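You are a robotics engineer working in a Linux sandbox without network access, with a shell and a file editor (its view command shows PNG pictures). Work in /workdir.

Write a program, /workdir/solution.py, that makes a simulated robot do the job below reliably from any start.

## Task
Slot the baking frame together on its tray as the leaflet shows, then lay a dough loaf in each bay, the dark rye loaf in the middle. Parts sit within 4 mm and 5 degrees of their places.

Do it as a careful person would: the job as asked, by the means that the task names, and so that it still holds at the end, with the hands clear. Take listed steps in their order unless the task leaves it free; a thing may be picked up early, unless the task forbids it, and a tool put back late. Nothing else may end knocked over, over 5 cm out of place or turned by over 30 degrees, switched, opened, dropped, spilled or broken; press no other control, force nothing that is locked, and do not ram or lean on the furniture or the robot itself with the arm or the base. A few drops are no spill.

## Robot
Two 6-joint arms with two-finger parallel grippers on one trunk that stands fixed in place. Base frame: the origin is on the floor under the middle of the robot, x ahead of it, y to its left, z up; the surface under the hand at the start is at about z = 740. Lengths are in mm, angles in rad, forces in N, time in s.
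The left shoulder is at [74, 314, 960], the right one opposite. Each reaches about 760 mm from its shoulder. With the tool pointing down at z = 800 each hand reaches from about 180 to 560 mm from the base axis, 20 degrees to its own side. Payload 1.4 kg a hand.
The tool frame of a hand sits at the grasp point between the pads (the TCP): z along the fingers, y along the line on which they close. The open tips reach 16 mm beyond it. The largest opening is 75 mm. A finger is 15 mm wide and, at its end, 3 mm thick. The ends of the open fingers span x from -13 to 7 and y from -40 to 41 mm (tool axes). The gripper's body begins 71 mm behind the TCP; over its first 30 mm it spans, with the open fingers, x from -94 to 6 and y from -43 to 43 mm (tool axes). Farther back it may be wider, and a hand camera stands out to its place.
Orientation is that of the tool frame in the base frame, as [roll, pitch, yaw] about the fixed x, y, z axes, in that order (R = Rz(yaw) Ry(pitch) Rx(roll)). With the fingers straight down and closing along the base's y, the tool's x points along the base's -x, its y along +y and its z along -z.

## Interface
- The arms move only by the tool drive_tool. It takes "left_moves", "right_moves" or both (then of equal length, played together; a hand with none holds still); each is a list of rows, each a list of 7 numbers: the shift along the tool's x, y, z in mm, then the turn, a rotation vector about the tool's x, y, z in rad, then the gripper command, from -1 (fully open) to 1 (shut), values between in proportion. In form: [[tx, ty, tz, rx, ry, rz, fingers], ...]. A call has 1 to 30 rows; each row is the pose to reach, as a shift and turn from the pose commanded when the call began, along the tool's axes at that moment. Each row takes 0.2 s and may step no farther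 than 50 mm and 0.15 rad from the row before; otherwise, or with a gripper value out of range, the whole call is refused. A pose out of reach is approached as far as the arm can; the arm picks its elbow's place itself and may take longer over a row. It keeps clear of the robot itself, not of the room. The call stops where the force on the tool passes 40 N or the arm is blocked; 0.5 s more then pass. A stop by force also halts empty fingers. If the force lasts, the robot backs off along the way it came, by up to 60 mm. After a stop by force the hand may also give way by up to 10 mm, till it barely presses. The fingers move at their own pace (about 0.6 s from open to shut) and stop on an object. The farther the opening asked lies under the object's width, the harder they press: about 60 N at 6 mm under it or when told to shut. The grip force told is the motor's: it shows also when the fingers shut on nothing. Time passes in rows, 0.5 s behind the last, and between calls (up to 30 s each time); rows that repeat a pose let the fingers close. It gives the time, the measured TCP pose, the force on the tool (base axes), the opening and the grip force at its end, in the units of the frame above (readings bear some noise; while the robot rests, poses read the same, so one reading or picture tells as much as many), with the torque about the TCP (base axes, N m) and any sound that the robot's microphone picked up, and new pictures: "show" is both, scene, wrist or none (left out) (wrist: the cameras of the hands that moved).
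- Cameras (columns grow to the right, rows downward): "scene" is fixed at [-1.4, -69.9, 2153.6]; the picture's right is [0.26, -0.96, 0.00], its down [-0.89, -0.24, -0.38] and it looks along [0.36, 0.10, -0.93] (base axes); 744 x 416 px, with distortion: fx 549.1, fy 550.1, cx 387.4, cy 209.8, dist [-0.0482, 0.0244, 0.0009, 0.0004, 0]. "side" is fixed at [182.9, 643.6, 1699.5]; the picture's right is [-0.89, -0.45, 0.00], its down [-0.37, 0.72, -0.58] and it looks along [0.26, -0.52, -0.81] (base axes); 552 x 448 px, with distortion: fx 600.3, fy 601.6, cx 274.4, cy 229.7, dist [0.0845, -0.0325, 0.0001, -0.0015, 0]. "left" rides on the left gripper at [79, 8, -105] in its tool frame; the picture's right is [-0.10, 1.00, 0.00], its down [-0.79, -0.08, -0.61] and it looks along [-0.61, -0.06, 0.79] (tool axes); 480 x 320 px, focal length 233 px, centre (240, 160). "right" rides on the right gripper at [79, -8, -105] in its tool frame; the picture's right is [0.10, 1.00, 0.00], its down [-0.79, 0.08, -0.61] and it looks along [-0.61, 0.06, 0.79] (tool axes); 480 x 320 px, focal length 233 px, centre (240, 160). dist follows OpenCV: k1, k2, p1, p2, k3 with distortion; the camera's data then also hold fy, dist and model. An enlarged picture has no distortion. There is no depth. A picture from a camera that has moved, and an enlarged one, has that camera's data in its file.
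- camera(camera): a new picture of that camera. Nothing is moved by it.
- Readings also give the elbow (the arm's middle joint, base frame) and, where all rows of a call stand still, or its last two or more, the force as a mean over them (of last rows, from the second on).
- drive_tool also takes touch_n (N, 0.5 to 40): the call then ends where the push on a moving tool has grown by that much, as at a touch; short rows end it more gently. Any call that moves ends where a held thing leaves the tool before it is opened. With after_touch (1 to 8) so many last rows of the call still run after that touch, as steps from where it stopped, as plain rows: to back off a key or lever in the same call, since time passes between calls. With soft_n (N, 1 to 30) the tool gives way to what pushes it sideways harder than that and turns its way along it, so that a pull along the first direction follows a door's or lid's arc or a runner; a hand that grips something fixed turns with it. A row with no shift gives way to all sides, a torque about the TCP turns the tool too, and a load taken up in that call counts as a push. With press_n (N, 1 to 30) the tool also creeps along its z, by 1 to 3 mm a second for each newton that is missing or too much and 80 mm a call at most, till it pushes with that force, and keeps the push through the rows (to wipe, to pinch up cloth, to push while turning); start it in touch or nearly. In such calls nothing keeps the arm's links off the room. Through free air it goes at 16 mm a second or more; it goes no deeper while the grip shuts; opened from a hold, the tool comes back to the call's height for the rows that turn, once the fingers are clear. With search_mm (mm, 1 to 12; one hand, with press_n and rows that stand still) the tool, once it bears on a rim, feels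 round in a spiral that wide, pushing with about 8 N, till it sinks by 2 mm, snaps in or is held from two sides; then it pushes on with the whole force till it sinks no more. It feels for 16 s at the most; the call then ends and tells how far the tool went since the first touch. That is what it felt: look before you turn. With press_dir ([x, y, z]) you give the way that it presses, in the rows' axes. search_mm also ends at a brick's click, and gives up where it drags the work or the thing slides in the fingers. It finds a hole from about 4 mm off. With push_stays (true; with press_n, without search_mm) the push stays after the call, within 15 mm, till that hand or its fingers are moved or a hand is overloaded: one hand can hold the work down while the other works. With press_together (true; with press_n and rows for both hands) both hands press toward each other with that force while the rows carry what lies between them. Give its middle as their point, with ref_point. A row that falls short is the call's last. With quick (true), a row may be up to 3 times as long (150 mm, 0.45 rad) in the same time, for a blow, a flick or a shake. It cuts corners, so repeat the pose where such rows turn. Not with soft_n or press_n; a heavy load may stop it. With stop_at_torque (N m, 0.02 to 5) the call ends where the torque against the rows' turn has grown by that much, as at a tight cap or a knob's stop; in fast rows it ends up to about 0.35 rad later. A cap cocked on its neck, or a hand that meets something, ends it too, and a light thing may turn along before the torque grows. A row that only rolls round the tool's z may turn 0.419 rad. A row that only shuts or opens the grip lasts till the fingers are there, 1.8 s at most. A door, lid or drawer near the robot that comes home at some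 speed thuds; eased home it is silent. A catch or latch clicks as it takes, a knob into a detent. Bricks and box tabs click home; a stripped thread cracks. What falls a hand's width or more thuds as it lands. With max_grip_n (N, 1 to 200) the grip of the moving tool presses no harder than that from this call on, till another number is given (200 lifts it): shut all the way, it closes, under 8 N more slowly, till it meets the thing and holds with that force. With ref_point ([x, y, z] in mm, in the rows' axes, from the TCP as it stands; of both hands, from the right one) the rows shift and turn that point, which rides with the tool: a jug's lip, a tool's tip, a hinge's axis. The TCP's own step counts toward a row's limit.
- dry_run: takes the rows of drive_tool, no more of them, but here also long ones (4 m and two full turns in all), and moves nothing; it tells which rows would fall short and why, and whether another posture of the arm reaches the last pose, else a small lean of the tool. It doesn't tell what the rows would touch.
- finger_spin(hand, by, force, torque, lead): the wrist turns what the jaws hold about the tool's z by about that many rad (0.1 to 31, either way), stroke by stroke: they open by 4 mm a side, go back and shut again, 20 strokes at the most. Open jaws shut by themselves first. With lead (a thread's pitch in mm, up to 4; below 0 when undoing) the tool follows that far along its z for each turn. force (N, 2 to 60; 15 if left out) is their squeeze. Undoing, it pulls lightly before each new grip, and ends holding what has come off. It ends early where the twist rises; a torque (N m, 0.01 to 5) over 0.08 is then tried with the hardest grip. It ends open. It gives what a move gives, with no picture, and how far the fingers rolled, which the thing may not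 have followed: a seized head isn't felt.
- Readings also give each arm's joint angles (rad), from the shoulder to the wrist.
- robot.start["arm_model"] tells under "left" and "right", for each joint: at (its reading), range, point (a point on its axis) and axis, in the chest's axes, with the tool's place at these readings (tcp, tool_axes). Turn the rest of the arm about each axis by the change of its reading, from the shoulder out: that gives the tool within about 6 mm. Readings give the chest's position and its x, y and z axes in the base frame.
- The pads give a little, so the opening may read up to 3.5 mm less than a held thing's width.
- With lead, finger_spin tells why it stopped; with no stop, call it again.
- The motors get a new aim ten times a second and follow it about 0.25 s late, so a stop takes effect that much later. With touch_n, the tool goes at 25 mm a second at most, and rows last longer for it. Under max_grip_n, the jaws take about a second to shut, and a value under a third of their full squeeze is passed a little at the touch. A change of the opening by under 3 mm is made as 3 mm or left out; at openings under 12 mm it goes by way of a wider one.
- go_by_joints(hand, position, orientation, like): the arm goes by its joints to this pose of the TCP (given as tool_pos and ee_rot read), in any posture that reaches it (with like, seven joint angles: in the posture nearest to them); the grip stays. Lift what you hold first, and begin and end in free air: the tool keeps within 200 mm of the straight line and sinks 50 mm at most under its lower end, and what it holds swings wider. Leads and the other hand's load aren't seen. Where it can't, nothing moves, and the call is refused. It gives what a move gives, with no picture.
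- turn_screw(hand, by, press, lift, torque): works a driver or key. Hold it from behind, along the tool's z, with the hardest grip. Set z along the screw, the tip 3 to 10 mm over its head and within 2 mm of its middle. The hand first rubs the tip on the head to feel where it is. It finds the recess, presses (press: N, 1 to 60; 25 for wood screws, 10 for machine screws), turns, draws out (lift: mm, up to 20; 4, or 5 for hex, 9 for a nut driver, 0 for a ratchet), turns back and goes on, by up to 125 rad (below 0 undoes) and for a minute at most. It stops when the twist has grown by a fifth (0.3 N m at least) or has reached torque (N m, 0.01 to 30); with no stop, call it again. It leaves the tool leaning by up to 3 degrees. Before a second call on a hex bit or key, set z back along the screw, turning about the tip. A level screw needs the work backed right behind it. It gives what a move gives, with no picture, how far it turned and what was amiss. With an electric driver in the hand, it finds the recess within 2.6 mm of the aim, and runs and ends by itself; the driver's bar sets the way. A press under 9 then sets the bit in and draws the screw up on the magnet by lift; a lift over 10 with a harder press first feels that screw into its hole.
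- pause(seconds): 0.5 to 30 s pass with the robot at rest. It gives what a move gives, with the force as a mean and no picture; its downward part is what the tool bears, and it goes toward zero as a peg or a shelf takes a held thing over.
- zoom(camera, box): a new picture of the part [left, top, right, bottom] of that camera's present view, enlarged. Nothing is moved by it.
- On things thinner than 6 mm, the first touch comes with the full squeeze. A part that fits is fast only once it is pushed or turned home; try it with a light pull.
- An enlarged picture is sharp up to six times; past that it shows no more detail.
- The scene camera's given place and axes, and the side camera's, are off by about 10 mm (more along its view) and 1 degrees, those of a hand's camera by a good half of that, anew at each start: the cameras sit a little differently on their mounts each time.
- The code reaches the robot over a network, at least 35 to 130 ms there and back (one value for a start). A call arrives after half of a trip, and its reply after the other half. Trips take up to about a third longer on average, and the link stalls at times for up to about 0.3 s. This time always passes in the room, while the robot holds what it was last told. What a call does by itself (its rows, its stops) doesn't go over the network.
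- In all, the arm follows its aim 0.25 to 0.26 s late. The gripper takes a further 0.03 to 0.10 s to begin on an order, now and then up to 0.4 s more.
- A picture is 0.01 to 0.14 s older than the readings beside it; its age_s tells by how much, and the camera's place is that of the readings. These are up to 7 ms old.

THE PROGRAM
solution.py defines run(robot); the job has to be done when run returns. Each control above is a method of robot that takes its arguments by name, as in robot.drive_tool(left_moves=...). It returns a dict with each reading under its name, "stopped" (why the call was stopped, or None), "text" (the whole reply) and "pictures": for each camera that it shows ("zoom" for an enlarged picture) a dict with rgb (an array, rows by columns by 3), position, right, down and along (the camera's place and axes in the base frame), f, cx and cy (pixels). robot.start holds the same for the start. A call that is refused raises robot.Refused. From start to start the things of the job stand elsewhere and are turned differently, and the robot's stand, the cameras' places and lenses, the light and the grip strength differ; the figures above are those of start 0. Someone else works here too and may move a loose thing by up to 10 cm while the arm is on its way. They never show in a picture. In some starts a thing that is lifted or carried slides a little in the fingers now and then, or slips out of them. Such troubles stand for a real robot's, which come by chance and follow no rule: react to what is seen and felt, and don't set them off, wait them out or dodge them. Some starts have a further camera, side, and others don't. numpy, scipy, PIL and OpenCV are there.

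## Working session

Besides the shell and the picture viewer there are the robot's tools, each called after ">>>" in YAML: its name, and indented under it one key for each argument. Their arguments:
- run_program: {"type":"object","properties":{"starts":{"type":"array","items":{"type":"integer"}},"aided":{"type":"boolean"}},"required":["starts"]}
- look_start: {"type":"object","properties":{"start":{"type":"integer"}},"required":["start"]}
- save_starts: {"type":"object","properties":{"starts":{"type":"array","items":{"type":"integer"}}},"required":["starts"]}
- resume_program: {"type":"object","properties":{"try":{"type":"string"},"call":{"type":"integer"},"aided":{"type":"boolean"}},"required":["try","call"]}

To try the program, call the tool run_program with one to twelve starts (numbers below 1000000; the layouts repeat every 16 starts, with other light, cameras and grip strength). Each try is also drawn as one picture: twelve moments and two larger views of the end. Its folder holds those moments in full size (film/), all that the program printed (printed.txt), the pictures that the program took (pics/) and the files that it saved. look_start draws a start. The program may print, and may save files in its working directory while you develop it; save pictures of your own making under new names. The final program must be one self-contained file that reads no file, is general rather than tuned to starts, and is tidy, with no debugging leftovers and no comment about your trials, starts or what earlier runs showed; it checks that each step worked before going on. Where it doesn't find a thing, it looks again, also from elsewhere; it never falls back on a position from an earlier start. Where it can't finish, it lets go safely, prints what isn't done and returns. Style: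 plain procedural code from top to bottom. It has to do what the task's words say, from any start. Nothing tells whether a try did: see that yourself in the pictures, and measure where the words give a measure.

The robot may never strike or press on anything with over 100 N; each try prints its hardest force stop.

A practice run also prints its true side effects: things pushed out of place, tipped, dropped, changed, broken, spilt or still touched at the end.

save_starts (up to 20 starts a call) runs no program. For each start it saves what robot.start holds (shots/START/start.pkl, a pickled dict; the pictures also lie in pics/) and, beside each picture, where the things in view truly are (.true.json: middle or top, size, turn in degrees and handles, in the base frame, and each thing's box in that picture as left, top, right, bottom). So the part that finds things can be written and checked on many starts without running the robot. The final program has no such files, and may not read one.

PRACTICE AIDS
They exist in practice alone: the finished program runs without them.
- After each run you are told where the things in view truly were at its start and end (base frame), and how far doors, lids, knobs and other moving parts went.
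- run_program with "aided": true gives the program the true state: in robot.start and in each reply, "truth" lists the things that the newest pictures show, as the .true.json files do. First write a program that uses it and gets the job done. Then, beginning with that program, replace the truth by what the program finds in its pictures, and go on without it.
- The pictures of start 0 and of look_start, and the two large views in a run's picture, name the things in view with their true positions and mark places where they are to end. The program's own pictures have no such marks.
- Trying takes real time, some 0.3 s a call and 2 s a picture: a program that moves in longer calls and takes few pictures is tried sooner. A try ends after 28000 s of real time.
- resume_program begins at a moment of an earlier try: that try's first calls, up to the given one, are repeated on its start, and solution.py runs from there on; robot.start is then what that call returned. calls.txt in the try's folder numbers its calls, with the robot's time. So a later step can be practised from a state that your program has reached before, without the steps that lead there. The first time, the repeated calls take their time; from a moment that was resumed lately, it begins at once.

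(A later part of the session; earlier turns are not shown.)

View /tmp/ends.jpg

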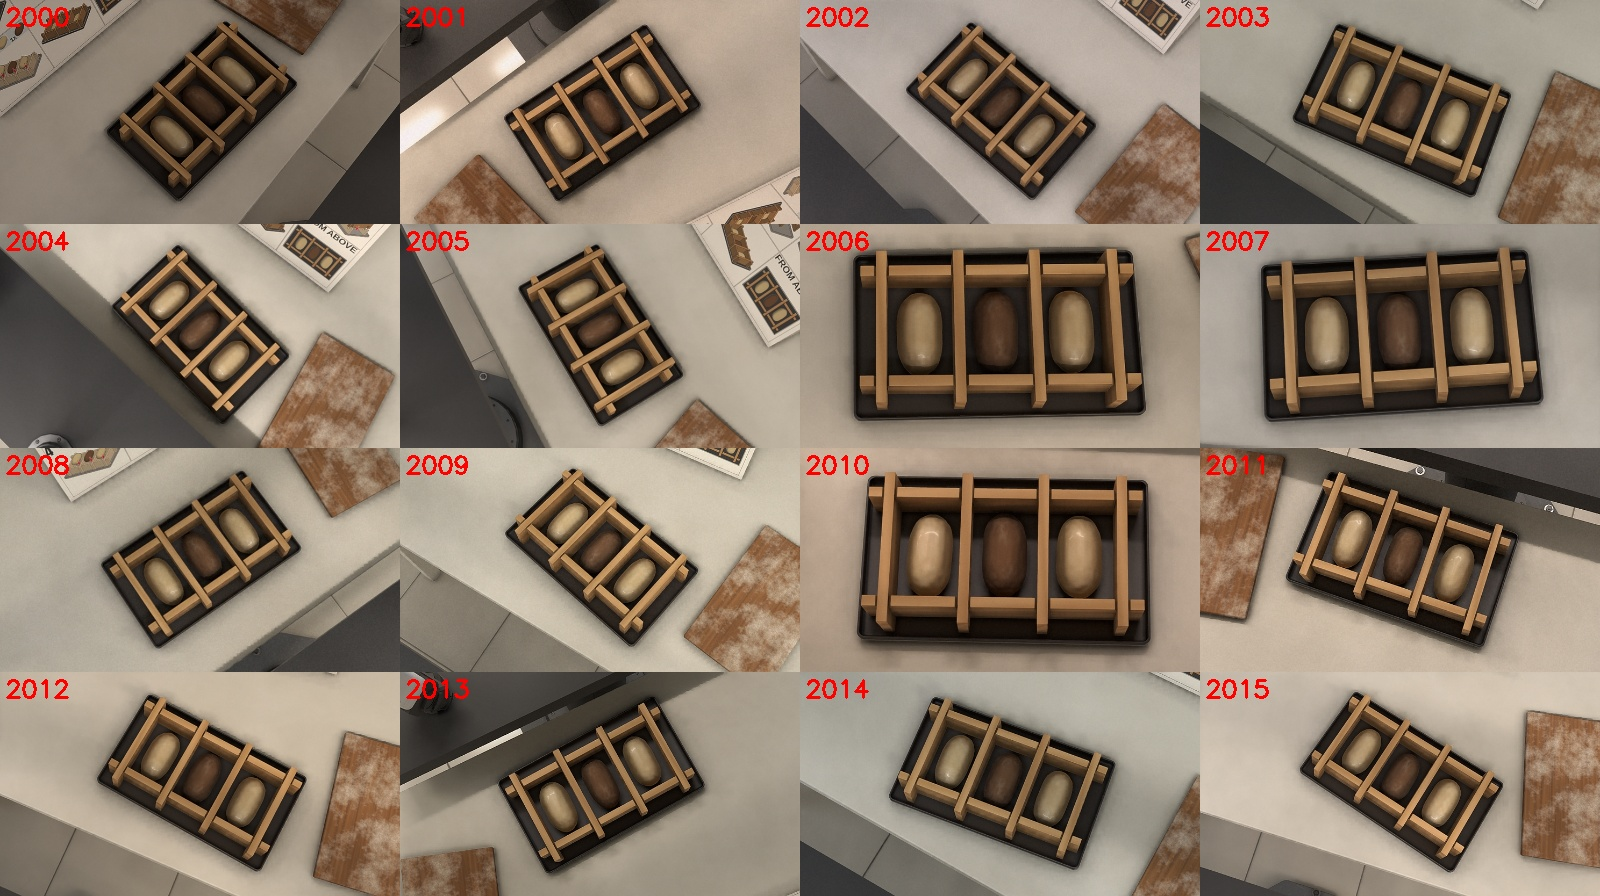

